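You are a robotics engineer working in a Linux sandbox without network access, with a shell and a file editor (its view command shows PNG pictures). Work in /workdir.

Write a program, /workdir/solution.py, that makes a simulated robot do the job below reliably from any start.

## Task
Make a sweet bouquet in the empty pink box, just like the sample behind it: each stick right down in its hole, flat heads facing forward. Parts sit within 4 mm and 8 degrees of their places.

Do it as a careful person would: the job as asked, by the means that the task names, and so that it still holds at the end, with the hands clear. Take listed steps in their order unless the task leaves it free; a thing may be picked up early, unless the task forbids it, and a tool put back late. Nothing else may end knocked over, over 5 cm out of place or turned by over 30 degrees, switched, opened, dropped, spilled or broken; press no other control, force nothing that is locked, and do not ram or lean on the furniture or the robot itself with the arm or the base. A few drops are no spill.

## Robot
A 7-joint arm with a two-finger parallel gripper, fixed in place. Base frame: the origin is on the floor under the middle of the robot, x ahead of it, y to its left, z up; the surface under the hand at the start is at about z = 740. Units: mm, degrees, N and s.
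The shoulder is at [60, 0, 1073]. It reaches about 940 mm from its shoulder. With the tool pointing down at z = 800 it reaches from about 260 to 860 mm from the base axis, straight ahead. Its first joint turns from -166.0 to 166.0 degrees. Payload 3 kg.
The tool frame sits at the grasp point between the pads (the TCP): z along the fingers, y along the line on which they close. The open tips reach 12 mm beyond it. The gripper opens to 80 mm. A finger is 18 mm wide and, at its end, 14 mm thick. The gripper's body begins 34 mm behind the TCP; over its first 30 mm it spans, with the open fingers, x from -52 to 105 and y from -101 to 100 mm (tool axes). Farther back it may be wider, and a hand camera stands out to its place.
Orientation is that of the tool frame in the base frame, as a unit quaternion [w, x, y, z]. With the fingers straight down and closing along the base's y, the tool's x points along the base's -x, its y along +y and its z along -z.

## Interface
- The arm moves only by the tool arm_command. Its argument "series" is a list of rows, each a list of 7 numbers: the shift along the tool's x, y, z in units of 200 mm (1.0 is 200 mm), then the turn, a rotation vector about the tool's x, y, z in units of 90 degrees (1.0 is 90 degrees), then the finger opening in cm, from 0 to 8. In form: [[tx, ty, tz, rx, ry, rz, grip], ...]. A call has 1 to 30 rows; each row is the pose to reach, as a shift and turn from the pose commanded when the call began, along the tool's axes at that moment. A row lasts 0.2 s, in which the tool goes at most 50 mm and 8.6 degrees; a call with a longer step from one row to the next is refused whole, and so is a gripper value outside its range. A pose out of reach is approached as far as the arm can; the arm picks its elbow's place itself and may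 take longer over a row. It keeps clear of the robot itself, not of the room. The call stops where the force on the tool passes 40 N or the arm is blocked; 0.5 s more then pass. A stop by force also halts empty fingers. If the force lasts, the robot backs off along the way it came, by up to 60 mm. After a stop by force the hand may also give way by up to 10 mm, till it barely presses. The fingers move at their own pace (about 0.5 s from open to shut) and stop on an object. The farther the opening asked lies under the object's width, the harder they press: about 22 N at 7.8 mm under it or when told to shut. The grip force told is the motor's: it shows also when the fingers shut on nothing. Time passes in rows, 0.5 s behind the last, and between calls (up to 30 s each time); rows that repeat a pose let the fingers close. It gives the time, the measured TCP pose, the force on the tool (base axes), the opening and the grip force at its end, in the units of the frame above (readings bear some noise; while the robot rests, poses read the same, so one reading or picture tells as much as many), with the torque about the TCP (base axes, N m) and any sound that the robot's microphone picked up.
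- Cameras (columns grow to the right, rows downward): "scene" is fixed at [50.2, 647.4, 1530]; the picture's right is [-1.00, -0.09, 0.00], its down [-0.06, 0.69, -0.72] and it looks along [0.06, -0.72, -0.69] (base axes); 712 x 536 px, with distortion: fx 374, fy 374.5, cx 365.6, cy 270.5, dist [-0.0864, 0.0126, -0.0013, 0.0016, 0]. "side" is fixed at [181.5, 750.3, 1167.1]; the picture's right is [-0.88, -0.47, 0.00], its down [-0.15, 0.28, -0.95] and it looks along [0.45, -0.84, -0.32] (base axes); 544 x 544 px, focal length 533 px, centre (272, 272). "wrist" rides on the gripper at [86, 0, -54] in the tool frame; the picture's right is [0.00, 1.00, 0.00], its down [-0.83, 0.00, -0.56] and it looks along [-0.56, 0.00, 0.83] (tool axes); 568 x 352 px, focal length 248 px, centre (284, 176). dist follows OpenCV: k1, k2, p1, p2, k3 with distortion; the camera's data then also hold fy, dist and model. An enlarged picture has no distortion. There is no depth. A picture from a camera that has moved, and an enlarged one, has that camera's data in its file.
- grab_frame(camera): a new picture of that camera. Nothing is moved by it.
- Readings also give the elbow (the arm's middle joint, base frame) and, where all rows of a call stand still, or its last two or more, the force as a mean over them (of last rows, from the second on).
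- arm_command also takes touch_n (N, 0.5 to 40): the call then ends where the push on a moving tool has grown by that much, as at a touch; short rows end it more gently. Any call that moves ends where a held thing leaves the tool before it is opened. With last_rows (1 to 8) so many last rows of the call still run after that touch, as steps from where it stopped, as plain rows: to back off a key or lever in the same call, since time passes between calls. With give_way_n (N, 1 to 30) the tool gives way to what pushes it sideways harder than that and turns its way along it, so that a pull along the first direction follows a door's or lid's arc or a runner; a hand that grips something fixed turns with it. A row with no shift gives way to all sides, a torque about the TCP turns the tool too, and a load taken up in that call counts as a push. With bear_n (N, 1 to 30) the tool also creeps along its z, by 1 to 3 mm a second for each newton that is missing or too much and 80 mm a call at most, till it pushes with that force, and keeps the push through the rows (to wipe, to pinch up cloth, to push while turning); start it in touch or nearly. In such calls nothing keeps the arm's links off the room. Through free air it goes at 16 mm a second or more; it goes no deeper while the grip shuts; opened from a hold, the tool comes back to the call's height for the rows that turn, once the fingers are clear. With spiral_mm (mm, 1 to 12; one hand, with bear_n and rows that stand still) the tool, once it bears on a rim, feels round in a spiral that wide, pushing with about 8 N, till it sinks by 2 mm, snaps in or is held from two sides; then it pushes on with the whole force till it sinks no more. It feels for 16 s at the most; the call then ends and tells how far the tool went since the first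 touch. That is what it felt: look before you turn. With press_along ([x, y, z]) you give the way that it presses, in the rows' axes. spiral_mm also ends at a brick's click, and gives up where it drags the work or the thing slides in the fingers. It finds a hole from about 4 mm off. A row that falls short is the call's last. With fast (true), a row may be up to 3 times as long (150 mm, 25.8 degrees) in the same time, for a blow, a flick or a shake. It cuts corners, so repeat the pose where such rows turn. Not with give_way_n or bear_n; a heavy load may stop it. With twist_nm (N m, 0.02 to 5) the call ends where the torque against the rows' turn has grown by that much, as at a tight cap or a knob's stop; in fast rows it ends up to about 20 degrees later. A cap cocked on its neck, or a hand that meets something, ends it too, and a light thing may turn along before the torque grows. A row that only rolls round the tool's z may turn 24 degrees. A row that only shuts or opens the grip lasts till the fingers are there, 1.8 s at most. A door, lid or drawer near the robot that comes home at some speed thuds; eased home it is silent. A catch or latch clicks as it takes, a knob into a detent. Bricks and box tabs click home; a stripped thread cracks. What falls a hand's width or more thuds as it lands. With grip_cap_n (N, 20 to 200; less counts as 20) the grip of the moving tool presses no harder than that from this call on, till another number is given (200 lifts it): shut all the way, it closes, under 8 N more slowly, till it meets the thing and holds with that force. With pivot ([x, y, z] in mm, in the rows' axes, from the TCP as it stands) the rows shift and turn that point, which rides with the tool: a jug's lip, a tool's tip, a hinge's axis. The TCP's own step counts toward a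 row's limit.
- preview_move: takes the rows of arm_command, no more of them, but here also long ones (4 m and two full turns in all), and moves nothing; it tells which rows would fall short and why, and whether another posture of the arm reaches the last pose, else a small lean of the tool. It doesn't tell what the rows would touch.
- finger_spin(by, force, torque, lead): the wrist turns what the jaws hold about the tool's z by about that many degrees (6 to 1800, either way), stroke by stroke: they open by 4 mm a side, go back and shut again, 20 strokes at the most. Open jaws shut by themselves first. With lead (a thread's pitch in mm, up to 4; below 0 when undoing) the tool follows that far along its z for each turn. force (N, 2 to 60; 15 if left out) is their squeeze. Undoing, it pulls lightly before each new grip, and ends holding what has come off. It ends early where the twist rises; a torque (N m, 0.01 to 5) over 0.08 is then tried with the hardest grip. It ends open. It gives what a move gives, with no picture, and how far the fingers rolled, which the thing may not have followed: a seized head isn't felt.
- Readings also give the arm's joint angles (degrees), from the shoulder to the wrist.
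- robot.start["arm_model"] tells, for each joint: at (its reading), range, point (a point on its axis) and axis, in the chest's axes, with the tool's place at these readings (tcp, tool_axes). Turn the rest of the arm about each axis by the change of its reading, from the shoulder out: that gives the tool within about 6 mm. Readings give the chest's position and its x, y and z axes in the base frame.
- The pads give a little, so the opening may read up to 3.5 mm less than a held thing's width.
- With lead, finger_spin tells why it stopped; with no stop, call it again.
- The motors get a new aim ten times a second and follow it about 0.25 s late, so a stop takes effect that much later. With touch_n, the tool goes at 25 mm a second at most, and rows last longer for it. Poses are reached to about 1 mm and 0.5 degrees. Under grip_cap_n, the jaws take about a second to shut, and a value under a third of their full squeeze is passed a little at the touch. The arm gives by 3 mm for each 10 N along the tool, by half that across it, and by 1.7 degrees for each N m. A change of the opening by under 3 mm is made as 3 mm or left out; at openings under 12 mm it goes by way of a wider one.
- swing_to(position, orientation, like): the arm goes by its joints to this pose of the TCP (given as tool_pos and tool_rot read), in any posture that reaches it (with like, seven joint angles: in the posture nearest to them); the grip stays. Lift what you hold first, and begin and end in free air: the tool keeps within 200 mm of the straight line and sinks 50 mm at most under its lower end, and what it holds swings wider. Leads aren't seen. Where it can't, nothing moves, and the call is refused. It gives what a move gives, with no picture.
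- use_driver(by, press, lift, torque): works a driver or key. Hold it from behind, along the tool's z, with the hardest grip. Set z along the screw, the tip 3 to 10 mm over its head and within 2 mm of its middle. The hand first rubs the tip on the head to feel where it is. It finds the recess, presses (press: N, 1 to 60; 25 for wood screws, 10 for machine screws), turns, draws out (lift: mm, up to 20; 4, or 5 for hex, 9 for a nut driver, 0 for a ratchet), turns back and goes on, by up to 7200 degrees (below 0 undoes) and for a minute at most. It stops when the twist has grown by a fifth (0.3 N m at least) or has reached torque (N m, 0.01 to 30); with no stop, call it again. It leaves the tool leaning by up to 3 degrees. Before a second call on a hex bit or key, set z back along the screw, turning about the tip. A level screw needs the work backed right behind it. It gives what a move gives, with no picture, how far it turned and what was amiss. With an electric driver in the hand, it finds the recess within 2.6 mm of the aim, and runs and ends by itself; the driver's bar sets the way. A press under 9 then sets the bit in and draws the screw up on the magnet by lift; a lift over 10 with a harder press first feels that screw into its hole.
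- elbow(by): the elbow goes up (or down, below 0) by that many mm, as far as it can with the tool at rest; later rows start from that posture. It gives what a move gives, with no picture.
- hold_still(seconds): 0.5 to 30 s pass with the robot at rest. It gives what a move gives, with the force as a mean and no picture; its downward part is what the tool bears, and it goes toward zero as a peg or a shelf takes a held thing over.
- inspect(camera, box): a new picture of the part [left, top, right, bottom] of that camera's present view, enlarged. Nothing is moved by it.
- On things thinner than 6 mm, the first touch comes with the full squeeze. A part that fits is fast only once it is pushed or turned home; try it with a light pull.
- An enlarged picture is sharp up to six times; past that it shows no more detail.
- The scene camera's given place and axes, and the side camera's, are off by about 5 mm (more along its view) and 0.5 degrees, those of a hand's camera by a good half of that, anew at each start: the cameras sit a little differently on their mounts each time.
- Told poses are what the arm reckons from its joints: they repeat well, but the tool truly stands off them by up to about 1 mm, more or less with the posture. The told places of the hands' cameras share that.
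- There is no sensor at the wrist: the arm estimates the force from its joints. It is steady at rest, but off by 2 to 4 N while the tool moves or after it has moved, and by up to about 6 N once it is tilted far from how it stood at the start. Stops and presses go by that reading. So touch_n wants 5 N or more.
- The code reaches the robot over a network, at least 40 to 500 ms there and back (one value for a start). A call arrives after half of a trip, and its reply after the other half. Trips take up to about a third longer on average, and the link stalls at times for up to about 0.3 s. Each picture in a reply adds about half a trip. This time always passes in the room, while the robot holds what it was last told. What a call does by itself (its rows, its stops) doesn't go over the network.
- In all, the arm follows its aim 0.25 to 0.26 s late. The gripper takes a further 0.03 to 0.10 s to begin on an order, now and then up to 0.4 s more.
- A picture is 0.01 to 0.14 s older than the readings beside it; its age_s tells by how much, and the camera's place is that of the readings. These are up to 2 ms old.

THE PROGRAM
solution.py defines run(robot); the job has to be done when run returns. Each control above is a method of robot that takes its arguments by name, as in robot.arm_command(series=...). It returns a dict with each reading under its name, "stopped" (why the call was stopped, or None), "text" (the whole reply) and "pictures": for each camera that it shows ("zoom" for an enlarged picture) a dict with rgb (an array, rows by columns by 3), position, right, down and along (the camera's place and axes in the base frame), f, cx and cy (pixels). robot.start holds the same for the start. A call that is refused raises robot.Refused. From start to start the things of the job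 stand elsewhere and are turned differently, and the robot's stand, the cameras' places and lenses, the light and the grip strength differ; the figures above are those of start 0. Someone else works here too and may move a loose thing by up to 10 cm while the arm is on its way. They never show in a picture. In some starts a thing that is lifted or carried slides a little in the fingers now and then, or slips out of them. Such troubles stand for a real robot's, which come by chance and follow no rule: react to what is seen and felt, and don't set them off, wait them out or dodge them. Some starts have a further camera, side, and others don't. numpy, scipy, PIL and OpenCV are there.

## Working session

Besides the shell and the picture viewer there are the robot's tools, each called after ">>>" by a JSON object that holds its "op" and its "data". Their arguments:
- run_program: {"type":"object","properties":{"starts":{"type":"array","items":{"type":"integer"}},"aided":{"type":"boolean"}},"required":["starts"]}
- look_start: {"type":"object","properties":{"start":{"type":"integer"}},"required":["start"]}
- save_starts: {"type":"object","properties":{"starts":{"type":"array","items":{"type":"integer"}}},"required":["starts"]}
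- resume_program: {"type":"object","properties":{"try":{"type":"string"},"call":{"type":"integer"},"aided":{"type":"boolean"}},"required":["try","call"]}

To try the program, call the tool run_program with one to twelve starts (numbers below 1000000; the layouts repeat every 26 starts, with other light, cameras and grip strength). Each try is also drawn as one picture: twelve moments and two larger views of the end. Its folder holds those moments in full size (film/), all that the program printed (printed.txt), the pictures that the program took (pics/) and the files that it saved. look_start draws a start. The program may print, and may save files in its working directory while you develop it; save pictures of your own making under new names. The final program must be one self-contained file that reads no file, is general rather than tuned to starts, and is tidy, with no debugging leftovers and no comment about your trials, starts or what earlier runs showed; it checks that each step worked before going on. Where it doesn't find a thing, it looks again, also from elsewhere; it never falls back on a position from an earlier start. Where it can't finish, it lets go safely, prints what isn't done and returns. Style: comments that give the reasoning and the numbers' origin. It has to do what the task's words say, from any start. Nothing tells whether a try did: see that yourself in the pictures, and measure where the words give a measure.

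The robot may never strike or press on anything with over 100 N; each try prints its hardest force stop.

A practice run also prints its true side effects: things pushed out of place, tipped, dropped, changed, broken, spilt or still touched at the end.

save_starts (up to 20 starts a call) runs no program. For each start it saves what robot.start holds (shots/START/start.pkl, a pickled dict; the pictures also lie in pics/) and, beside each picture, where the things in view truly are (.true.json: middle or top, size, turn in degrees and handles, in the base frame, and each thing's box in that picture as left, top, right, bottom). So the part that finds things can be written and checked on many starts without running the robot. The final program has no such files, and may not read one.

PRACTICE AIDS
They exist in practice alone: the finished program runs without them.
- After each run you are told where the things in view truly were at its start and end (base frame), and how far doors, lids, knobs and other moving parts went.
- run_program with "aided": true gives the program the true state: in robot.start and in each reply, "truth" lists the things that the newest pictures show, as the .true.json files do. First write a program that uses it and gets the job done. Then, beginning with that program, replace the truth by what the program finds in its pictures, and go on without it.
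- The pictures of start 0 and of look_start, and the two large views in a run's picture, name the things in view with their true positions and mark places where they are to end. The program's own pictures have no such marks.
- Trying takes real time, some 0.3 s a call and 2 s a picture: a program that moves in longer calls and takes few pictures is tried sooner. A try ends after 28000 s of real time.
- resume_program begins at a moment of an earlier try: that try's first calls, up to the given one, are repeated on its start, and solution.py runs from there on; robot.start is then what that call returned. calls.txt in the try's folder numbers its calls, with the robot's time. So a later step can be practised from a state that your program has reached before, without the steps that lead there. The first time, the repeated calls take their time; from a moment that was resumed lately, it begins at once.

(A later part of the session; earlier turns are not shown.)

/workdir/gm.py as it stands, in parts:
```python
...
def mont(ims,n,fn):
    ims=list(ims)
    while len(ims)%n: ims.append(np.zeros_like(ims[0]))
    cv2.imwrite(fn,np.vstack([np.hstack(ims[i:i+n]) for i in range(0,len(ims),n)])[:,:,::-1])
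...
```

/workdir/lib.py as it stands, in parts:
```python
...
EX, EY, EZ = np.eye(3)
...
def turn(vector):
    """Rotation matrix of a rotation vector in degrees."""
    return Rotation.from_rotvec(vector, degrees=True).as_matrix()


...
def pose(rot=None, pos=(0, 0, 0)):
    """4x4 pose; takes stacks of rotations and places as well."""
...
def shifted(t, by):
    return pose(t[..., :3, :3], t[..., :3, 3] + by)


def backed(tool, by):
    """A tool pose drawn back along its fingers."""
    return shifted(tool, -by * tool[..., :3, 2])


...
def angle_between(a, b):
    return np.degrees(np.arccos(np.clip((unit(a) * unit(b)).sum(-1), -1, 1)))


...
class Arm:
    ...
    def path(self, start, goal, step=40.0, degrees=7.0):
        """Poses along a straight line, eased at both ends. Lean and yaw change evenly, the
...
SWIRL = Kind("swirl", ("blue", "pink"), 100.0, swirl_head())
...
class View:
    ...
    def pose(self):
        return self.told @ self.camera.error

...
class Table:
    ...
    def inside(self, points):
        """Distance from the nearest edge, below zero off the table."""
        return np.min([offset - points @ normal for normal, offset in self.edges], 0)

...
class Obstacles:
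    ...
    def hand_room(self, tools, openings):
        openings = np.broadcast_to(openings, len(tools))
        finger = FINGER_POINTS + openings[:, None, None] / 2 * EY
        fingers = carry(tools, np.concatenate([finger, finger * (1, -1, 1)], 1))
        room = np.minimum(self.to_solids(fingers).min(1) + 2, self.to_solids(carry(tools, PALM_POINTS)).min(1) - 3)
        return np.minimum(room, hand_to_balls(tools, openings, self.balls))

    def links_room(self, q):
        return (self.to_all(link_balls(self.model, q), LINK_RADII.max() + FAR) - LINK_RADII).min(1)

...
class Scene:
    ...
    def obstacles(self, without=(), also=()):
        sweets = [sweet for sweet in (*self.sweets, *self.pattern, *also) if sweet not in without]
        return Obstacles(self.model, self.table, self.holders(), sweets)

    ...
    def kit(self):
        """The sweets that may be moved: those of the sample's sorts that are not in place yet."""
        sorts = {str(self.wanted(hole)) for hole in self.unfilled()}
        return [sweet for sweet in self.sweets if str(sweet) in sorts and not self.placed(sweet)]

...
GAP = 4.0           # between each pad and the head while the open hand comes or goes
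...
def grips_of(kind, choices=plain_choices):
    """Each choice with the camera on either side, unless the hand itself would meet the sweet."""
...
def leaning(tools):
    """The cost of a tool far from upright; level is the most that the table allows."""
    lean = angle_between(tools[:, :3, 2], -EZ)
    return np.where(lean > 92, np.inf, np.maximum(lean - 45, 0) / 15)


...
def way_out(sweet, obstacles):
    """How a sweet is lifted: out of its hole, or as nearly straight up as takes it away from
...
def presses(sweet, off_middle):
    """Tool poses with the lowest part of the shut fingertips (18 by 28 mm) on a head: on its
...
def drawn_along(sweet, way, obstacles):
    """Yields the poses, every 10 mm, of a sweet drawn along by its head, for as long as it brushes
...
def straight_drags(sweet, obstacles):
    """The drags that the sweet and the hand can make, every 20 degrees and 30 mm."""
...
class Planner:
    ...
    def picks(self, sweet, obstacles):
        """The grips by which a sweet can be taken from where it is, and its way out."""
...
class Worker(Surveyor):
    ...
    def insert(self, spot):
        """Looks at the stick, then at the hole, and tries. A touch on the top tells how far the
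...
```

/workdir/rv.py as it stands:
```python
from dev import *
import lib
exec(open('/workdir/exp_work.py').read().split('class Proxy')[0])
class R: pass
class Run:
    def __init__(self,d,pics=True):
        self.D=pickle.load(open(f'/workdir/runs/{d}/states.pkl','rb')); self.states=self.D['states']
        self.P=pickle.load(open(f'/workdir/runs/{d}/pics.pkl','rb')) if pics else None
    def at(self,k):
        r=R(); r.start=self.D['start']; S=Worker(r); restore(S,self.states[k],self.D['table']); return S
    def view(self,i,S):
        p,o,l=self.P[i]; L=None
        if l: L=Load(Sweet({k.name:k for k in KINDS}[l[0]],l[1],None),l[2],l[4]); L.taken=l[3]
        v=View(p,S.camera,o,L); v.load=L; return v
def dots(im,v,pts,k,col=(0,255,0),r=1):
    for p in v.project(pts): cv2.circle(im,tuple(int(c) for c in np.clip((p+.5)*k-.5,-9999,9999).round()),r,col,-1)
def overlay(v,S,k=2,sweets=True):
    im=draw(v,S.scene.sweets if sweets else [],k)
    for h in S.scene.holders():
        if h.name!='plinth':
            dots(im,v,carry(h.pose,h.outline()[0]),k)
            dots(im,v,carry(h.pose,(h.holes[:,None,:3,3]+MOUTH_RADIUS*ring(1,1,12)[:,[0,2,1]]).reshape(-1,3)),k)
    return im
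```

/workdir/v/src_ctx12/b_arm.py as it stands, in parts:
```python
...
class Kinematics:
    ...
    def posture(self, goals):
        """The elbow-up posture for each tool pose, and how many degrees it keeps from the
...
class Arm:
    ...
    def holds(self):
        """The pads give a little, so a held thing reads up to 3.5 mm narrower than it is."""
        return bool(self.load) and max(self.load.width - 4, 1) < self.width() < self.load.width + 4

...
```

```bash
cd /workdir && cat why2.py; grep -n "def planmap" -A22 dev.py; grep -n "def mont" -A8 dev.py; cat src/g_room.py
```

```text
from ps2 import *
for a in sys.argv[1:]:
    src,k=(a.split(':')+['-1'])[:2]; P=simstate2(src,int(k)); sc=P.scene
    for s in [s for s in sc.kit() if not s.holder]:
        ob=sc.obstacles([s]); out=way_out(s,ob); print(a,s,s.pose[:3,3],'r',np.linalg.norm(s.pose[:2,3]).round(),'inside',sc.table.inside(s.pose[:3,3]).round(),'out',out)
        g=grips_of(s.kind,tight_choices)+grips_of(s.kind); T=s.pose@g.holds; ok=np.isfinite(leaning(T)); g=g[ok]; T=T[ok]
        hand=np.min([ob.hand_room(backed(T,by),g.widths+2*GAP) for by in (0,20,40,60)],0)
        i=np.argsort(-hand)[:max(8,min((hand>-4).sum(),400))]; q,sl=ob.model.posture(T[i]); links=ob.links_room(q)
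        for j in np.argsort(-np.min([hand[i],links-2,2*sl-8],0))[:4]: print('   pick hand',hand[i[j]].round(1),'links',links[j].round(),'slack',sl[j].round(),'w',g.widths[i[j]].round(),'lean',angle_between(T[i[j],:3,2],-EZ).round(),q[j].round())
        T=np.r_[presses(s,False),presses(s,True)]; hand=np.min([ob.hand_room(shifted(T,h*EZ),0) for h in (0,30,60)],0); q,sl=ob.model.posture(T); links=ob.links_room(q)
        for j in np.argsort(-np.min([hand,links,2*sl-4],0))[:2]: print('   press hand',hand[j].round(1),'links',links[j].round(),'slack',sl[j].round(),'lean',angle_between(T[j,:3,2],-EZ).round())
        print('   drawn',[len(list(drawn_along(s,turn(a*EZ)@EX,ob))) for a in range(0,360,20)],len(straight_drags(s,ob)))
70:def planmap(sc,title='',k=0.55,mark=()):
71-    c=sc.box.pose[:3,3]; A=sc.table.axes; ax=max([s*A[:,i] for i in (0,1) for s in (1,-1)],key=lambda v:v@c); ay=np.cross(EZ,ax)
72-    H,Wd=int(820*k),int(1100*k); y0=c@ay
73-    def px(p): p=np.asarray(p,float); return np.stack([Wd/2-(p@ay-y0)*k,(1050-p@ax)*k],-1)
74-    u,v=np.meshgrid(np.arange(Wd),np.arange(H)); P=((Wd/2-u)/k+y0)[...,None]*ay+(1050-v/k)[...,None]*ax+sc.table.z*EZ
75-    im=np.full((H,Wd,3),(200,170,120),np.uint8); im[sc.table.inside(P)<0]=(90,90,90); im[sc.table.pillar_distance(P)<0]=(60,60,60)
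76-    r=np.linalg.norm(P[...,:2],axis=-1); im[np.abs(r-860)<1.2]=(255,255,255)
77-    for h in sc.holders()[::-1]: cv2.fillConvexPoly(im,cv2.convexHull(px(h.corners()).astype(np.int32)),{'white':(250,240,240),'dark':(80,50,40),'wood':(160,130,90)}[h.shade])
78-    for q in px(carry(sc.box.pose,sc.box.holes[:,:3,3])): cv2.circle(im,tuple(q.astype(int)),1,(0,0,0),-1)
79-    for s in sorted(sc.sweets+sc.pattern,key=lambda s:s.pose[2,3]):
80-        cv2.line(im,tuple(px(s.pose[:3,3]).astype(int)),tuple(px(carry(s.pose,s.kind.tip)).astype(int)),(255,255,255),2)
81-        for part in s.kind.parts: cv2.fillConvexPoly(im,cv2.convexHull(px(carry(s.pose,part)).astype(np.int32)),PAL[s.colour])
82-        if s in mark: cv2.circle(im,tuple(px(s.pose[:3,3]).astype(int)),22,(0,0,0),1)
83-    cv2.putText(im,title,(5,H-8),0,.7,(0,0,0),2); return im
84-WORLDS=[f'010_start{s}' for s in (0,1,2,3,6,7)]+[f'011_start{s}' for s in (11,12,13,14,18,24)]
85-WORLDS+=[f'013_start{s}' for s in (4,5,8,9,10,15,16)]+[f'014_start{s}' for s in (17,19,20,21,22,23,25)]
86-WORLDS.sort(key=lambda d:int(d.split('start')[1]))
87-import copyreg
88-def _kind(n): return next(k for k in KINDS if k.name==n)
89-copyreg.pickle(Kind,lambda k:(_kind,(k.name,)))
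90-def simstate(n,k): return pickle.load(open(f'/workdir/v/ps/{n}_{k}.pkl','rb'))
8:def mont(ims,n,fn='v/a.png',scale=1):
9-    ims=list(ims); h=max(i.shape[0] for i in ims); w=max(i.shape[1] for i in ims)
10-    ims=[np.pad(i,((0,h-i.shape[0]),(0,w-i.shape[1]),(0,0))) for i in ims]
11-    while len(ims)%n: ims.append(np.zeros_like(ims[0]))
12-    m=np.vstack([np.hstack(ims[i:i+n]) for i in range(0,len(ims),n)])[:,:,::-1]
13-    if scale!=1: m=cv2.resize(m,None,fx=scale,fy=scale,interpolation=cv2.INTER_AREA)
14-    cv2.imwrite(fn,m)
15-PAL=dict(wood=(90,70,40),dark=(40,20,20),white=(220,220,220),gold=(200,150,0),yellow=(255,255,0),red=(255,0,0),pink=(255,130,200),purple=(140,0,220),blue=(0,80,255),green=(0,200,0),orange=(255,120,0))
16-def labels(v):


# ---------------------------------------------------------------- keeping clear

FAR = 25.0          # more room than this counts for nothing
NEED = 2.0          # room at the work: about 1 mm each for the arm and for what it has seen
FINGER_POINTS, PALM_POINTS = box_points(FINGER, 99), box_points(PALM, 45)
LINK_RADII = np.repeat([56, 80], [4, 6])


def link_balls(model, q):
    """The middles of the balls that stand for the last link, the wrist and the forearm."""
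    tools, points, axes = model.forward(q)
    elbow, wrist = points[:, 3], points[:, 5]
    return np.stack([backed(tools, by)[:, :3, 3] for by in (140, 175, 210, 245)]
                    + [wrist + side * 45 * axes[:, 5] for side in (-1, 1)]
                    + [wrist + share * (elbow - wrist) for share in (0.25, 0.5, 0.75, 1)], 1)


class Obstacles:
    """What the arm has to keep clear of. Rooms are in mm, for stacks of poses. Fingertips
    may come 2 mm nearer to a level top than to anything else, since its height is known
    best; the rest of the hand stays 3 mm farther off, the arm's links by their thickness."""

    def __init__(self, model, table, holders, sweets):
        self.model, self.table, self.holders = model, table, holders
        rims = [carry(holder.pose, holder.outline(4)[0]) for holder in holders]
        self.balls = np.vstack([[0, 0, 0, 0]] + [sweet.body() for sweet in sweets]
                               + [np.c_[rim, np.zeros(len(rim))] for rim in rims])
        self.tree = cKDTree(self.balls[:, :3])

    def to_solids(self, points):
        """Distance from the table, the walls, the pillars and the blocks."""
        room = np.minimum(points[..., 2] - self.table.z, self.table.distance(points))
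        for holder in self.holders:
            near = np.abs(points - holder.pose[:3, 3]).max(-1) < 240
            near &= points[..., 2] < holder.pose[2, 3] + 4 * FAR
            room[near] = np.minimum(room[near], holder.distance(points[near]))
        return room

    def to_balls(self, points, limit=FAR):
        distance, index = self.tree.query(points, distance_upper_bound=limit + STICK_RADIUS)
        return np.minimum(distance - self.balls[index % len(self.balls), 3], limit)

    def to_all(self, points, limit=FAR):
        return np.minimum(self.to_solids(points), self.to_balls(points, limit))

    def hand_room(self, tools, openings):
        openings = np.broadcast_to(openings, len(tools))
        finger = FINGER_POINTS + openings[:, None, None] / 2 * EY
        fingers = carry(tools, np.concatenate([finger, finger * (1, -1, 1)], 1))
        room = np.minimum(self.to_solids(fingers).min(1) + 2, self.to_solids(carry(tools, PALM_POINTS)).min(1) - 3)
        return np.minimum(room, hand_to_balls(tools, openings, self.balls))

    def links_room(self, q):
        return (self.to_all(link_balls(self.model, q), LINK_RADII.max() + FAR) - LINK_RADII).min(1)

    def arm_room(self, tools):
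        """The room with the elbow up, and those postures; -1 within 2 degrees of a joint's limit."""
        q, slack = self.model.posture(tools)
        return np.where(slack > 2, self.links_room(q), -1), q

    def sweet_room(self, kind, places):
        return (self.to_all(carry(places, kind.body[:, :3])) - kind.body[:, 3]).min(1)

    def in_the_open(self, points):
        """Whether nothing stands higher than a lying sweet within 120 mm of these points."""
        around = lattice(span(-120, 120, 30), span(-120, 120, 30), [self.table.z + 50])
        return self.to_all((points * (1, 1, 0))[..., None, :] + around, 40).min(-1) > 25

    def in_sight(self, target, eyes):
        """Whether the lines from a target to the eyes are free, but for the first 35 mm."""
        lines = target + unit(eyes - target)[:, None] * np.arange(35, 260, 8)[:, None]
        return self.to_all(lines).min(1) > 6


def hand_to_balls(tools, openings, balls):
    """The room between the hand and small balls. All its boxes lie within x = 27 +- 79, y = +-105 and z = -145 to 12."""
    if len(tools) > 64:         # in small batches, which take little memory and few of the balls
        return np.concatenate([hand_to_balls(tools[i:i + 64], openings[i:i + 64], balls) for i in range(0, len(tools), 64)])
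    room = np.full(len(tools), FAR)
    low, high = tools[:, :3, 3].min(0) - 200, tools[:, :3, 3].max(0) + 200
    balls = balls[((balls[:, :3] > low) & (balls[:, :3] < high)).all(1)]
    local = carry(inverse(tools), balls[:, :3])
    x, y, z = np.moveaxis(local, -1, 0)
    which, ball = np.nonzero((np.abs(x - 27) < 79 + FAR) & (np.abs(y) < 105 + FAR) & (z > -145 - FAR) & (z < 12 + FAR))
    local = local[which, ball]
    from_pad = np.c_[local[:, 0], np.abs(local[:, 1]) - openings[which] / 2, local[:, 2]]
    distances = [box_distance(np.abs(points - box.mean(0)) - (box[1] - box[0]) / 2) - margin
                 for points, boxes, margin in ((from_pad, FINGER, 0), (local, PALM, 3)) for box in boxes]
    np.minimum.at(room, which, functools.reduce(np.minimum, distances) - balls[ball, 3])
    return room


class Load:
    """A sweet in the hand: its pose in the tool frame, now and as it was taken."""

    def __init__(self, sweet, grip, width):
        self.sweet, self.grip, self.taken, self.width = sweet, grip, grip, width
        self.unsure = False     # it has not gone into a hole, so it may not lie as it seems to


def stations_above(tool, load=None):
    """A pose and poses higher up, also nearer to the base and more upright, as reach and
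    walls may ask for. A leaning stick may have to go along its own line, past its neighbours."""
    inward = -unit(tool[:3, 3] * (1, 1, 0))
    lean, _ = lean_and_yaw(tool[:3, :3])
    found = [tool]
    for height, (way, share) in itertools.product((930, 1000, 1080, 1150), ((0, 0), (70, 0.3), (180, 0.7))):
        if height > tool[2, 3] - way / 3:
            place = (*(tool[:3, 3] + way * inward)[:2], max(height, tool[2, 3]))
            found.append(pose(turn(-share * lean) @ tool[:3, :3], place))
    line = (tool @ load.grip)[:3, 2] if load else -tool[:3, 2]
    if 4 < angle_between(line, EZ) < 50:
        found += [shifted(tool, by * line) for by in (90, 140)]
    return np.array(found)


def find_way(arm, obstacles, start, goal, opening, load=None, wary=True):
    """The shortest clear way from pose to pose, over a station above each end. Gives the
    poses to go to, one after the other, or None. A wary way is for a slow arm: it may stay
    narrow for as long as the hand does not turn."""
    def rooms(tools):
        room = np.minimum(obstacles.arm_room(tools)[0], obstacles.hand_room(tools, opening))
        return np.minimum(room, obstacles.sweet_room(load.sweet.kind, tools @ load.grip)) if load else room

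    ends = np.array([start, goal])
    first, last = arm.model.posture(ends)[0]
    first = arm.joints() if np.array_equal(start, arm.aim) else first
    at_ends = np.minimum(rooms(ends) - 1, NEED)

    def asked(tools):
        """The room asked for grows to 12 mm away from the ends, where the arm goes faster."""
        moved = np.linalg.norm(carry(tools, 100 * np.eye(3))[:, None] - carry(ends, 100 * np.eye(3)), axis=-1).max(-1)
        unturned = np.abs(tools[:, None, :3, :3] - ends[:, :3, :3]).max((2, 3)) < 0.01
        return np.minimum((at_ends + np.where(unturned & wary, 0.015, 0.12) * moved).min(1), 12)

    checked = {}

    def leg_clear(a, b):
        key = a.tobytes() + b.tobytes()
        if key not in checked:
            tools = arm.path(a, b, step=10, degrees=3.5)
            checked[key] = (rooms(tools) >= asked(tools)).all()
        return checked[key]

    def arm_follows(legs):
        """With the elbow as it will wander. Up to 70 degrees of that can be taken back."""
        tools = np.concatenate([arm.path(a, b, step=20, degrees=6) for a, b in legs])
        q = arm.model.track(first, tools)
        return (q is not None and np.abs(q[-1] - last).max() < max(70, np.abs(q[0] - arm.model.posture(tools[:1])[0]).max())
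                and (obstacles.links_room(q) >= np.minimum(asked(tools), obstacles.links_room(q[:1])) - 10).all())

    def length(legs):
        return sum(np.linalg.norm((b - a)[:3, 3]) + 30 for a, b in legs)

    outs, ins = ([tools[0], *tools[1:][(rooms(tools) >= asked(tools))[1:]]]
                 for tools in (stations_above(end, load) for end in ends))
    ways = sorted(([(a, b) for a, b in ((start, out), (out, into), (into, goal)) if np.any(a != b)]
                   for out in outs for into in ins), key=length)
    free = (legs for legs in ways if all(leg_clear(*leg) for leg in legs[:1] + legs[:0:-1]))
    return next(([b for _, b in legs] for legs in itertools.islice(free, 12) if not legs or arm_follows(legs)), None)


def backdrops(obstacles, tool, load):
    """Poses near the given one and turned like it, from which the camera sees the held stick
    against bare wood; the nearest first."""
    table, kind = obstacles.table, load.sweet.kind
    shifts = lattice(span(-200, 200, 40), span(-200, 200, 40), (0, 60, 120))
    shifts = shifts[np.argsort(np.linalg.norm(shifts, axis=1))]
    points = carry(tool @ load.grip, np.outer((0.6, 0.8, 1, 1.15), kind.tip))
    lines = points + span(0, 600, 10)[:, None, None] * unit(points - (tool @ MOUNT)[:3, 3]) + shifts[:, None, None]
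    room = np.min([obstacles.to_balls(lines) - 8, table.distance(lines), table.inside(lines)]
                  + [holder.distance(lines) - 8 for holder in obstacles.holders if holder.shade == "white"], 0)
    ended = lines[..., 2] < table.z
    tools = shifted(tool, shifts[((room > 0) | ended).all((1, 2)) & ended[:, -1].all(1)])
    if not len(tools):
        return tools
    room = np.min([obstacles.hand_room(tools, load.width), obstacles.arm_room(tools)[0],
                   obstacles.sweet_room(kind, tools @ load.grip)], 0)
    return tools[room > 12]


def view_poses(arm, obstacles, target, distance, wanted):
    """Tool poses from which the camera looks at a target, as nearly as can be from the
    wanted direction; the best first. The target lies 6 degrees off the picture's middle,
    away from the fingers."""
    aside = unit(np.cross(wanted, (0.3, 0.9, 0.1)))
    offs = [(0, 0)] + list(itertools.product((14, 28, 42), range(0, 360, 45)))
    ways = np.array([turn(about * wanted) @ turn(off * aside) @ wanted for off, about in offs])
    ways = ways[ways[:, 2] > 0.55]
    rolls = pose(turn(np.arange(0, 360, 20)[:, None] * EZ) @ turn(-6 * EX))
    tools = (frame_of(-ways, (0.3, 0.9, 0), target + distance * ways)[:, None] @ rolls @ inverse(MOUNT)).reshape(-1, 4, 4)
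    cost = np.repeat(angle_between(ways, wanted) + 25 * ~obstacles.in_sight(target, target + distance * ways), len(rolls))
    lean = angle_between(tools[:, :3, 2], -EZ)
    room, q = obstacles.arm_room(tools)
    cost += 0.5 * np.maximum(lean - 30, 0) + 0.06 * np.abs(q - arm.joints()).max(1)
    if arm.load:
        room = np.minimum(room, obstacles.sweet_room(arm.load.sweet.kind, tools @ arm.load.grip))
    good = (lean < 55) & (np.minimum(room, obstacles.hand_room(tools, arm.span())) > 15)
    return tools[good][np.argsort(cost[good])]
```

```bash
cd /workdir && cat > /tmp/t2.py <<'E'
import sys; sys.path.insert(0,'/workdir')
from rv import *
R_=Run('039_start167'); S=R_.at(11)
sw=[s for s in S.scene.sweets if not s.holder]
for s in sw: print(s, s.pose.round(2))
c=[s for s in sw if s.kind is SWIRL][0].pose[:3,3]
L=[]
for i in range(len(R_.P)):
    p=R_.P[i][0]
    d=np.linalg.norm(np.array(p['position'])-c)
    a=angle_between(np.array(p['along']),c-np.array(p['position']))
    if a<35 and d<380: L.append(i); print(i,round(d),round(a),p['f'])
ims=[overlay(R_.view(i,S),S,1) for i in L[:3]+L[-3:]]
mont(ims,2)
E
python3 /tmp/t2.py
```

```text
orange toffee [[ -1.   -0.   -0.1 875.5]
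 [ -0.1   0.    1.  231.3]
 [  0.    1.   -0.  747. ]
 [  0.    0.    0.    1. ]]
pink swirl [[  0.1   0.7  -0.8 862.9]
 [ -0.1   0.8   0.6 188.1]
 [  1.    0.    0.2 761.4]
 [  0.    0.    0.    1. ]]
29 235 3 469.4
30 237 2 469.4
31 232 13 469.4
32 252 6 469.4
37 322 34 248.0
38 309 35 248.0
39 327 23 248.0
57 295 20 248.0
58 295 20 248.0
59 315 19 248.0
98 215 22 248.0
99 231 15 248.0
100 237 7 248.0
108 278 34 248.0
113 246 33 248.0
114 271 35 248.0
115 276 34 248.0
116 280 34 248.0
138 236 3 472.0
139 237 3 471.2
```

View /workdir/v/a.png

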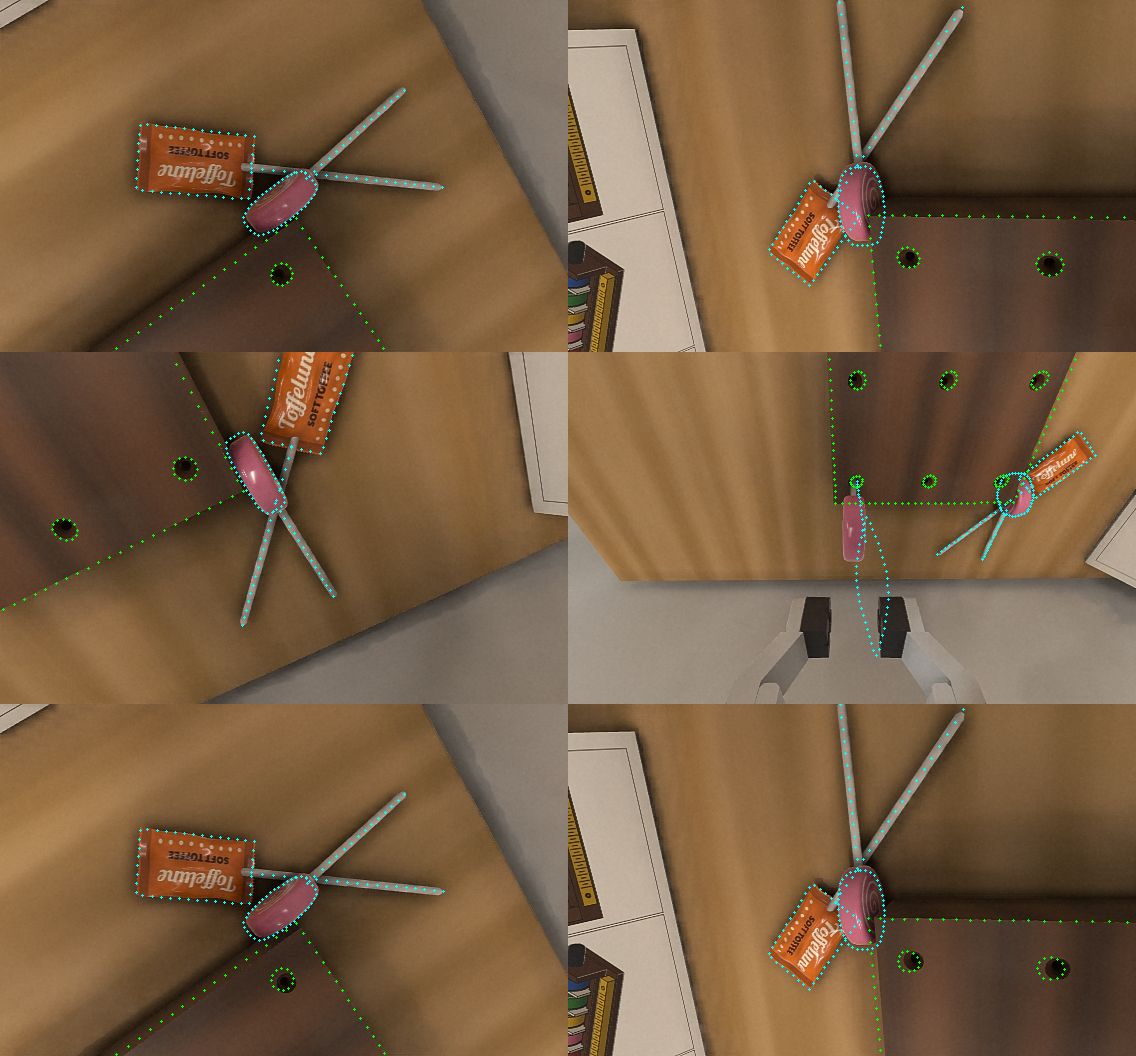

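```bash
cd /workdir && cat > why3.py <<'E'
from rv import *
for a in sys.argv[1:]:
    src,k=(a.split(':')+['-1'])[:2]; S=Run(src,False).at(int(k)); sc=S.scene
    for s in [s for s in sc.kit() if not s.holder]:
        ob=sc.obstacles([s]); out=way_out(s,ob); print(a,s,s.pose[:3,3],'r',np.linalg.norm(s.pose[:2,3]).round(),'inside',sc.table.inside(s.pose[:3,3]).round(),'out',out)
        g=grips_of(s.kind,tight_choices)+grips_of(s.kind); T=s.pose@g.holds; ok=np.isfinite(leaning(T)); g=g[ok]; T=T[ok]
        hand=np.min([ob.hand_room(backed(T,by),g.widths+2*GAP) for by in (0,20,40,60)],0)
        i=np.argsort(-hand)[:max(8,min((hand>-4).sum(),400))]; q,sl=ob.model.posture(T[i]); links=ob.links_room(q)
        for j in np.argsort(-np.min([hand[i],links-2,2*sl-8],0))[:6]: print('   pick hand',hand[i[j]].round(1),'links',links[j].round(),'slack',sl[j].round(),'w',g.widths[i[j]].round(),'lean',angle_between(T[i[j],:3,2],-EZ).round(),q[j].round(),g.holds[i[j],:3,3].round())
        T=np.r_[presses(s,False),presses(s,True)]; hand=np.min([ob.hand_room(shifted(T,h*EZ),0) for h in (0,30,60)],0); q,sl=ob.model.posture(T); links=ob.links_room(q)
        for j in np.argsort(-np.min([hand,links,2*sl-4],0))[:2]: print('   press hand',hand[j].round(1),'links',links[j].round(),'slack',sl[j].round(),'lean',angle_between(T[j,:3,2],-EZ).round())
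        print('   drawn',[len(list(drawn_along(s,turn(a*EZ)@EX,ob))) for a in range(0,360,20)],len(straight_drags(s,ob)))
        print('   picks',S.planner.picks(s,ob)[0].costs[:5])
E
python3 why3.py 039_start167:11 039_start167:28; cat src/b_arm.py
```

```text
039_start167:11 orange toffee [875.5 231.3 747. ] r 906.0 inside 158.0 out None
   pick hand 5.5 links 0.0 slack -1.0 w 57.0 lean 10.0 [15. 93.  1.  7.  1. 88. 10.] [-14.  10.   0.]
   pick hand 5.5 links 0.0 slack -1.0 w 57.0 lean 10.0 [  15.   93.    1.    7.    1.   88. -170.] [-14.  10.   0.]
   pick hand 4.7 links 9.0 slack -1.0 w 57.0 lean 20.0 [15. 93.  2.  6.  1. 98.  9.] [-14.  11.   0.]
   pick hand 3.5 links -1.0 slack -1.0 w 57.0 lean 10.0 [15. 93.  1.  7.  1. 88. 10.] [-14.   8.   0.]
   pick hand 3.3 links 14.0 slack -1.0 w 57.0 lean 30.0 [ 14.  92.   2.   6.   1. 106.  10.] [-14.   9.   0.]
   pick hand 3.5 links -1.0 slack -1.0 w 57.0 lean 10.0 [  15.   93.    1.    7.    1.   88. -170.] [-14.   8.   0.]
   press hand -4.8 links 15.0 slack -1.0 lean 20.0
   press hand 9.8 links -0.0 slack -1.0 lean 10.0
   drawn [2, 2, 2, 3, 8, 2, 0, 3, 0, 0, 1, 1, 0, 0, 4, 4, 2, 2] 0
   picks []
039_start167:11 pink swirl [862.9 188.1 761.4] r 883.0 inside 136.0 out [ 0.  0. 52.]
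   pick hand 4.4 links 4.0 slack -1.0 w 12.0 lean 30.0 [ 5. 94. 12.  6.  7. 98. 48.] [  8.   0. -19.]
   pick hand 3.3 links 2.0 slack -1.0 w 12.0 lean 30.0 [ 5. 94. 13.  6.  7. 98. 48.] [  8.   0. -14.]
   pick hand -0.2 links -1.0 slack -1.0 w 12.0 lean 30.0 [ 5. 94. 13.  6.  8. 98. 48.] [ 8.  0. -9.]
   pick hand -0.7 links -1.0 slack -1.0 w 12.0 lean 30.0 [ 5. 94. 12.  6.  7. 97. 48.] [  2.   0. -17.]
   pick hand -2.2 links -3.0 slack -1.0 w 12.0 lean 30.0 [ 5. 94. 12.  6.  8. 97. 48.] [  2.   0. -12.]
   pick hand -3.1 links -5.0 slack -1.0 w 12.0 lean 30.0 [ 6. 94. 13.  6.  8. 97. 48.] [ 2.  0. -7.]
   press hand 6.3 links 6.0 slack 10.0 lean 10.0
   press hand 6.3 links 6.0 slack 10.0 lean 10.0
   drawn [0, 0, 0, 0, 0, 0, 0, 0, 0, 0, 0, 0, 0, 0, 0, 0, 0, 0] 0
   picks []
039_start167:28 pink swirl [863.9 187.1 760.9] r 884.0 inside 135.0 out [ 0.  0. 52.]
   pick hand -0.5 links 25.0 slack 10.0 w 12.0 lean 20.0 [  17.   78.   -5.   42.  -14.   49. -115.] [  7.   0. -12.]
   pick hand -1.9 links 25.0 slack 7.0 w 12.0 lean 20.0 [  17.   80.   -5.   39.  -14.   50. -115.] [  2.   0. -15.]
   pick hand -3.1 links 25.0 slack 24.0 w 12.0 lean 20.0 [  19.   73.   -6.   51.  -15.   45. -112.] [8. 0. 5.]
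   pick hand -3.3 links 25.0 slack 11.0 w 12.0 lean 20.0 [  17.   78.   -5.   43.  -14.   48. -114.] [  2.   0. -10.]
   pick hand -3.7 links 25.0 slack 18.0 w 12.0 lean 20.0 [  18.   74.   -6.   48.  -15.   47. -113.] [ 7.  0. -2.]
   pick hand 5.6 links 25.0 slack -1.0 w 12.0 lean 10.0 [10. 92.  4.  9.  4. 83. 49.] [  8.   0. -16.]
   press hand 18.8 links 25.0 slack 20.0 lean 30.0
   press hand 18.8 links 25.0 slack 28.0 lean 20.0
   drawn [0, 0, 0, 0, 0, 0, 0, 0, 0, 0, 0, 0, 0, 0, 0, 0, 0, 0] 0
   picks []
039_start167:28 orange toffee [875.6 231.  747. ] r 906.0 inside 157.0 out None
   pick hand 5.5 links 25.0 slack -1.0 w 33.0 lean 10.0 [ 19.  93.  -5.   9.  -4.  79. -76.] [ 0. 10.  0.]
   pick hand 5.5 links 25.0 slack -1.0 w 33.0 lean 10.0 [ 19.  93.  -5.   9.  -4.  79. 104.] [ 0. 10.  0.]
   pick hand 5.5 links 25.0 slack -1.0 w 33.0 lean 0.0 [ 16.  93.  -0.  10.   0.  77. 100.] [0. 8. 0.]
   pick hand 5.5 links 25.0 slack -1.0 w 33.0 lean 0.0 [ 16.  93.  -0.  10.   0.  77. -80.] [0. 8. 0.]
   pick hand 5.5 links 25.0 slack -1.0 w 33.0 lean 10.0 [ 20.  93.  -5.   9.  -4.  80. -75.] [ 0. 10. 16.]
   pick hand 5.5 links 25.0 slack -1.0 w 33.0 lean 10.0 [ 20.  93.  -5.   9.  -4.  80. 105.] [ 0. 10. 16.]
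   press hand 9.2 links 25.0 slack 8.0 lean 20.0
   press hand 9.2 links 25.0 slack 7.0 lean 20.0
   drawn [1, 1, 2, 3, 8, 0, 0, 0, 0, 0, 0, 2, 2, 0, 4, 4, 2, 2] 11
   picks []

# ---------------------------------------------------------------- the arm

class Kinematics:
    """The arm's model as the robot tells it, for many postures at once."""

    def __init__(self, start):
        model = start["arm_model"]
        chest = pose(np.array(start["chest axes"]).T, start["chest position"])
        self.at = np.array(model["at"])
        self.low, self.high = np.array(model["range"]).T
        self.points = carry(chest, model["point"])
        self.axes = unit(np.array(model["axis"]) @ chest[:3, :3].T)
        self.tool = chest @ pose(np.array(model["tool_axes"]).T, model["tcp"])
        self.cross = [np.cross(np.eye(3), axis) for axis in self.axes]

    def forward(self, q):
        """Tool poses, and a point on and the direction of each joint's axis."""
        rot, pos = np.tile(np.eye(3), (len(q), 1, 1)), np.zeros((len(q), 3))
        points, axes = [], []
        for i, k in enumerate(self.cross):
            a = np.radians(q[:, i] - self.at[i])[:, None, None]
            points.append(rot @ self.points[i] + pos)
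            axes.append(rot @ self.axes[i])
            rot = rot @ (np.eye(3) + np.sin(a) * k + (1 - np.cos(a)) * (k @ k))
            pos = points[-1] - rot @ self.points[i]
        return pose(rot, pos) @ self.tool, np.stack(points, 1), np.stack(axes, 1)

    def solve(self, goals, q, steps=4):
        """Damped steps from the postures q toward the goals. All but the last two also
        unroll the upper arm, which lifts the elbow. Gives the postures and what is left."""
        q = np.array(q, float)
        for step in range(steps + 1):
            tool, points, axes = self.forward(q)
            spin = turn_of(goals[:, :3, :3] @ np.swapaxes(tool[:, :3, :3], 1, 2))
            miss = np.c_[(goals - tool)[:, :3, 3] / 300, np.radians(spin)]
            if step == steps:
                return q, 300 * np.linalg.norm(miss, axis=1)
            jac = np.concatenate([np.cross(axes, tool[:, None, :3, 3] - points) / 300, axes], 2)
            pull = np.zeros_like(q)
            pull[:, 2] = -0.1 * np.radians(q[:, 2]) * (step < steps - 2)
            normal = np.swapaxes(jac, 1, 2) @ jac + 1e-3 * np.eye(6)
            rest = miss - (pull[:, None] @ jac)[:, 0]
            change = np.degrees(pull + (jac @ np.linalg.solve(normal, rest[..., None]))[..., 0])
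            change /= np.maximum(1, np.abs(change).max(1, keepdims=True) / 25)
            q = np.clip(q + change, self.low, self.high)

    def posture(self, goals):
        """The elbow-up posture for each tool pose, and how many degrees it keeps from the
        joints' limits (below zero where the pose is out of reach)."""
        bearing = heading(goals[:, :3, 3] - 210 * goals[:, :3, 2] - self.points[0])
        roll = bearing - lean_and_yaw(goals[:, :3, :3])[1]
        middle = (self.low[6] + self.high[6]) / 2
        q = np.tile([0.0, 20, 0, 105, 0, 55, 0], (len(goals), 1))
        q[:, 0], q[:, 6] = bearing, middle + wrap(roll - middle)
        q, miss = self.solve(goals, q, 14)
        return q, np.where(miss < 1, self.slack(q), -1)

    def slack(self, q):
        """The degrees left to the nearest limit. The arm is stretched with its elbow at 27 and may
        jam beyond that; there the reach that is left counts, a millimetre as a degree and a half.
        For arm parts of 327 and 393 mm, that reach is 178 mm times one less the cosine."""
        bend = q[:, 3] - 27
        stretch = np.minimum(bend, 1 + 1.5 * 178 * (1 - np.cos(np.radians(bend))))
        return np.minimum(np.minimum(q - self.low, self.high - q).min(1), stretch)

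    def track(self, q, goals):
        """The postures in which the robot passes these poses from the posture q on, or None if
        it falls short. It takes the least joint steps, so its elbow wanders."""
        postures = [q]
        for goal in goals:
            q, miss = self.solve(goal[None], postures[-1][None], 2)
            if miss[0] > 3:
                return None
            postures.append(q[0])
        return np.array(postures[1:])


class Arm:
    """Moves the tool to poses in the base frame and keeps track of the commanded pose."""

    def __init__(self, robot):
        self.robot = robot
        self.model = Kinematics(robot.start)
        self.reading = robot.start
        self.aim = self.measured()
        self.opening = 80.0
        self.load = None

    def measured(self):
        w, x, y, z = self.reading["tool_rot"]
        return pose(Rotation.from_quat([x, y, z, w]).as_matrix(), self.reading["tool_pos"])

    def joints(self):
        return np.array(self.reading["joint angles"], float)

    def width(self):
        return self.reading["gripper_width"]

    def span(self):
        """How far apart the fingers are or are about to be."""
        return max(self.opening, self.width())

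    def holds(self):
        """The pads give a little, so a held thing reads up to 3.5 mm narrower than it is."""
        return bool(self.load) and max(self.load.width - 4, 1) < self.width() < self.load.width + 4

    def grip(self, opening):
        self.opening = min(opening, 80.0)
        self.follow([self.aim])

    def rows(self, poses):
        local = inverse(self.aim) @ np.asarray(poses)
        grip = np.full(len(local), self.opening / 10)
        return np.c_[local[:, :3, 3] / 200, turn_of(local[:, :3, :3]) / 90, grip].tolist()

    def path(self, start, goal, step=40.0, degrees=7.0):
        """Poses along a straight line, eased at both ends. Lean and yaw change evenly, the
        yaw that way round which keeps the last joint inside its range."""
        ends = np.array([start, goal])
        lean, yaw = lean_and_yaw(ends[:, :3, :3])
        change = wrap(yaw[1] - yaw[0])
        shift = goal[:3, 3] - start[:3, 3]
        if np.abs(turn_of(start[:3, :3].T @ goal[:3, :3])).max() > 5 or np.linalg.norm(shift) > 80:
            q = self.model.posture(ends)[0]
            wanted = (q[1, 0] - q[0, 0]) - (q[1, 6] - q[0, 6])
            change = wanted + wrap(change - wanted)
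        count = max(np.linalg.norm(shift) / step, (np.linalg.norm(lean[1] - lean[0]) + abs(change)) / degrees)
        ramp = np.arange(np.ceil(count) + 2) + 1
        s = np.cumsum(np.minimum(np.minimum(ramp, ramp[::-1]), 3))[:, None]
        s = s / s[-1]
        rot = turn(lean[0] + s * (lean[1] - lean[0])) @ turn((yaw[0] + s * change) * EZ) @ DOWN
        return pose(rot, start[:3, 3] + s * shift)

    def follow(self, poses, **options):
        """Runs through the poses; tells whether the last one was reached. After a stop, or
        a row that fell short, the robot counts on from about where the tool stands. What is
        wrong with that guess is worked off over the next readings, each good to 0.5 mm."""
        for first in range(0, len(poses), 30):
            part = poses[first:first + 30]
            self.reading = self.robot.arm_command(series=self.rows(part), **options)
            short = any(key.startswith("out of reach") for key in self.reading)
            if self.reading["stopped"] or short:
                self.aim = self.measured()
                return False
            self.aim = between(part[-1], self.measured(), 0.35)
        return True

    def move(self, goal, step=40.0, **options):
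        return self.follow(self.path(self.aim, goal, step), **options)

    def settle(self):
        """Lifts the elbow again, if it has wandered far from the posture that was planned for."""
        if np.abs(self.model.posture(self.aim[None])[0] - self.joints()).max() > 30:
            before = self.joints()  # DEV
            self.reading = self.robot.elbow(by=300)
            self.aim = between(self.aim, self.measured(), 0.35)
            log("      settle", np.abs(self.model.posture(self.aim[None])[0] - before).max(), np.abs(self.model.posture(self.aim[None])[0] - self.joints()).max())  # DEV

    def swing(self, goal, posture):
        x, y, z, w = Rotation.from_matrix(goal[:3, :3]).as_quat().tolist()
        self.reading = self.robot.swing_to(position=goal[:3, 3].tolist(), orientation=[w, x, y, z], like=posture.tolist())
        self.aim = self.measured()

    def touch(self, goal, force, step=3.0):
        """Goes toward a pose till the push has grown by `force`. A stop takes 0.25 s, in which
        rows of 3 mm go 4 mm. The force reading wanders, so a stop counts only if it comes
        again at the same place."""
        for _ in range(4):
            start, way = self.aim, unit((goal - self.aim)[:3, 3])
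            if self.move(goal, step, touch_n=force):
                return
            gained = (self.aim - start)[:3, 3] @ way
            self.aim = pose(goal[:3, :3], start[:3, 3] + gained * way)      # a touch ends on the row's line
            if gained < 3 or difference(self.aim, goal)[0] < 3:
                return
            log("      stop", difference(goal, self.measured())[0], np.array(self.reading["contact_force"]))  # DEV
```

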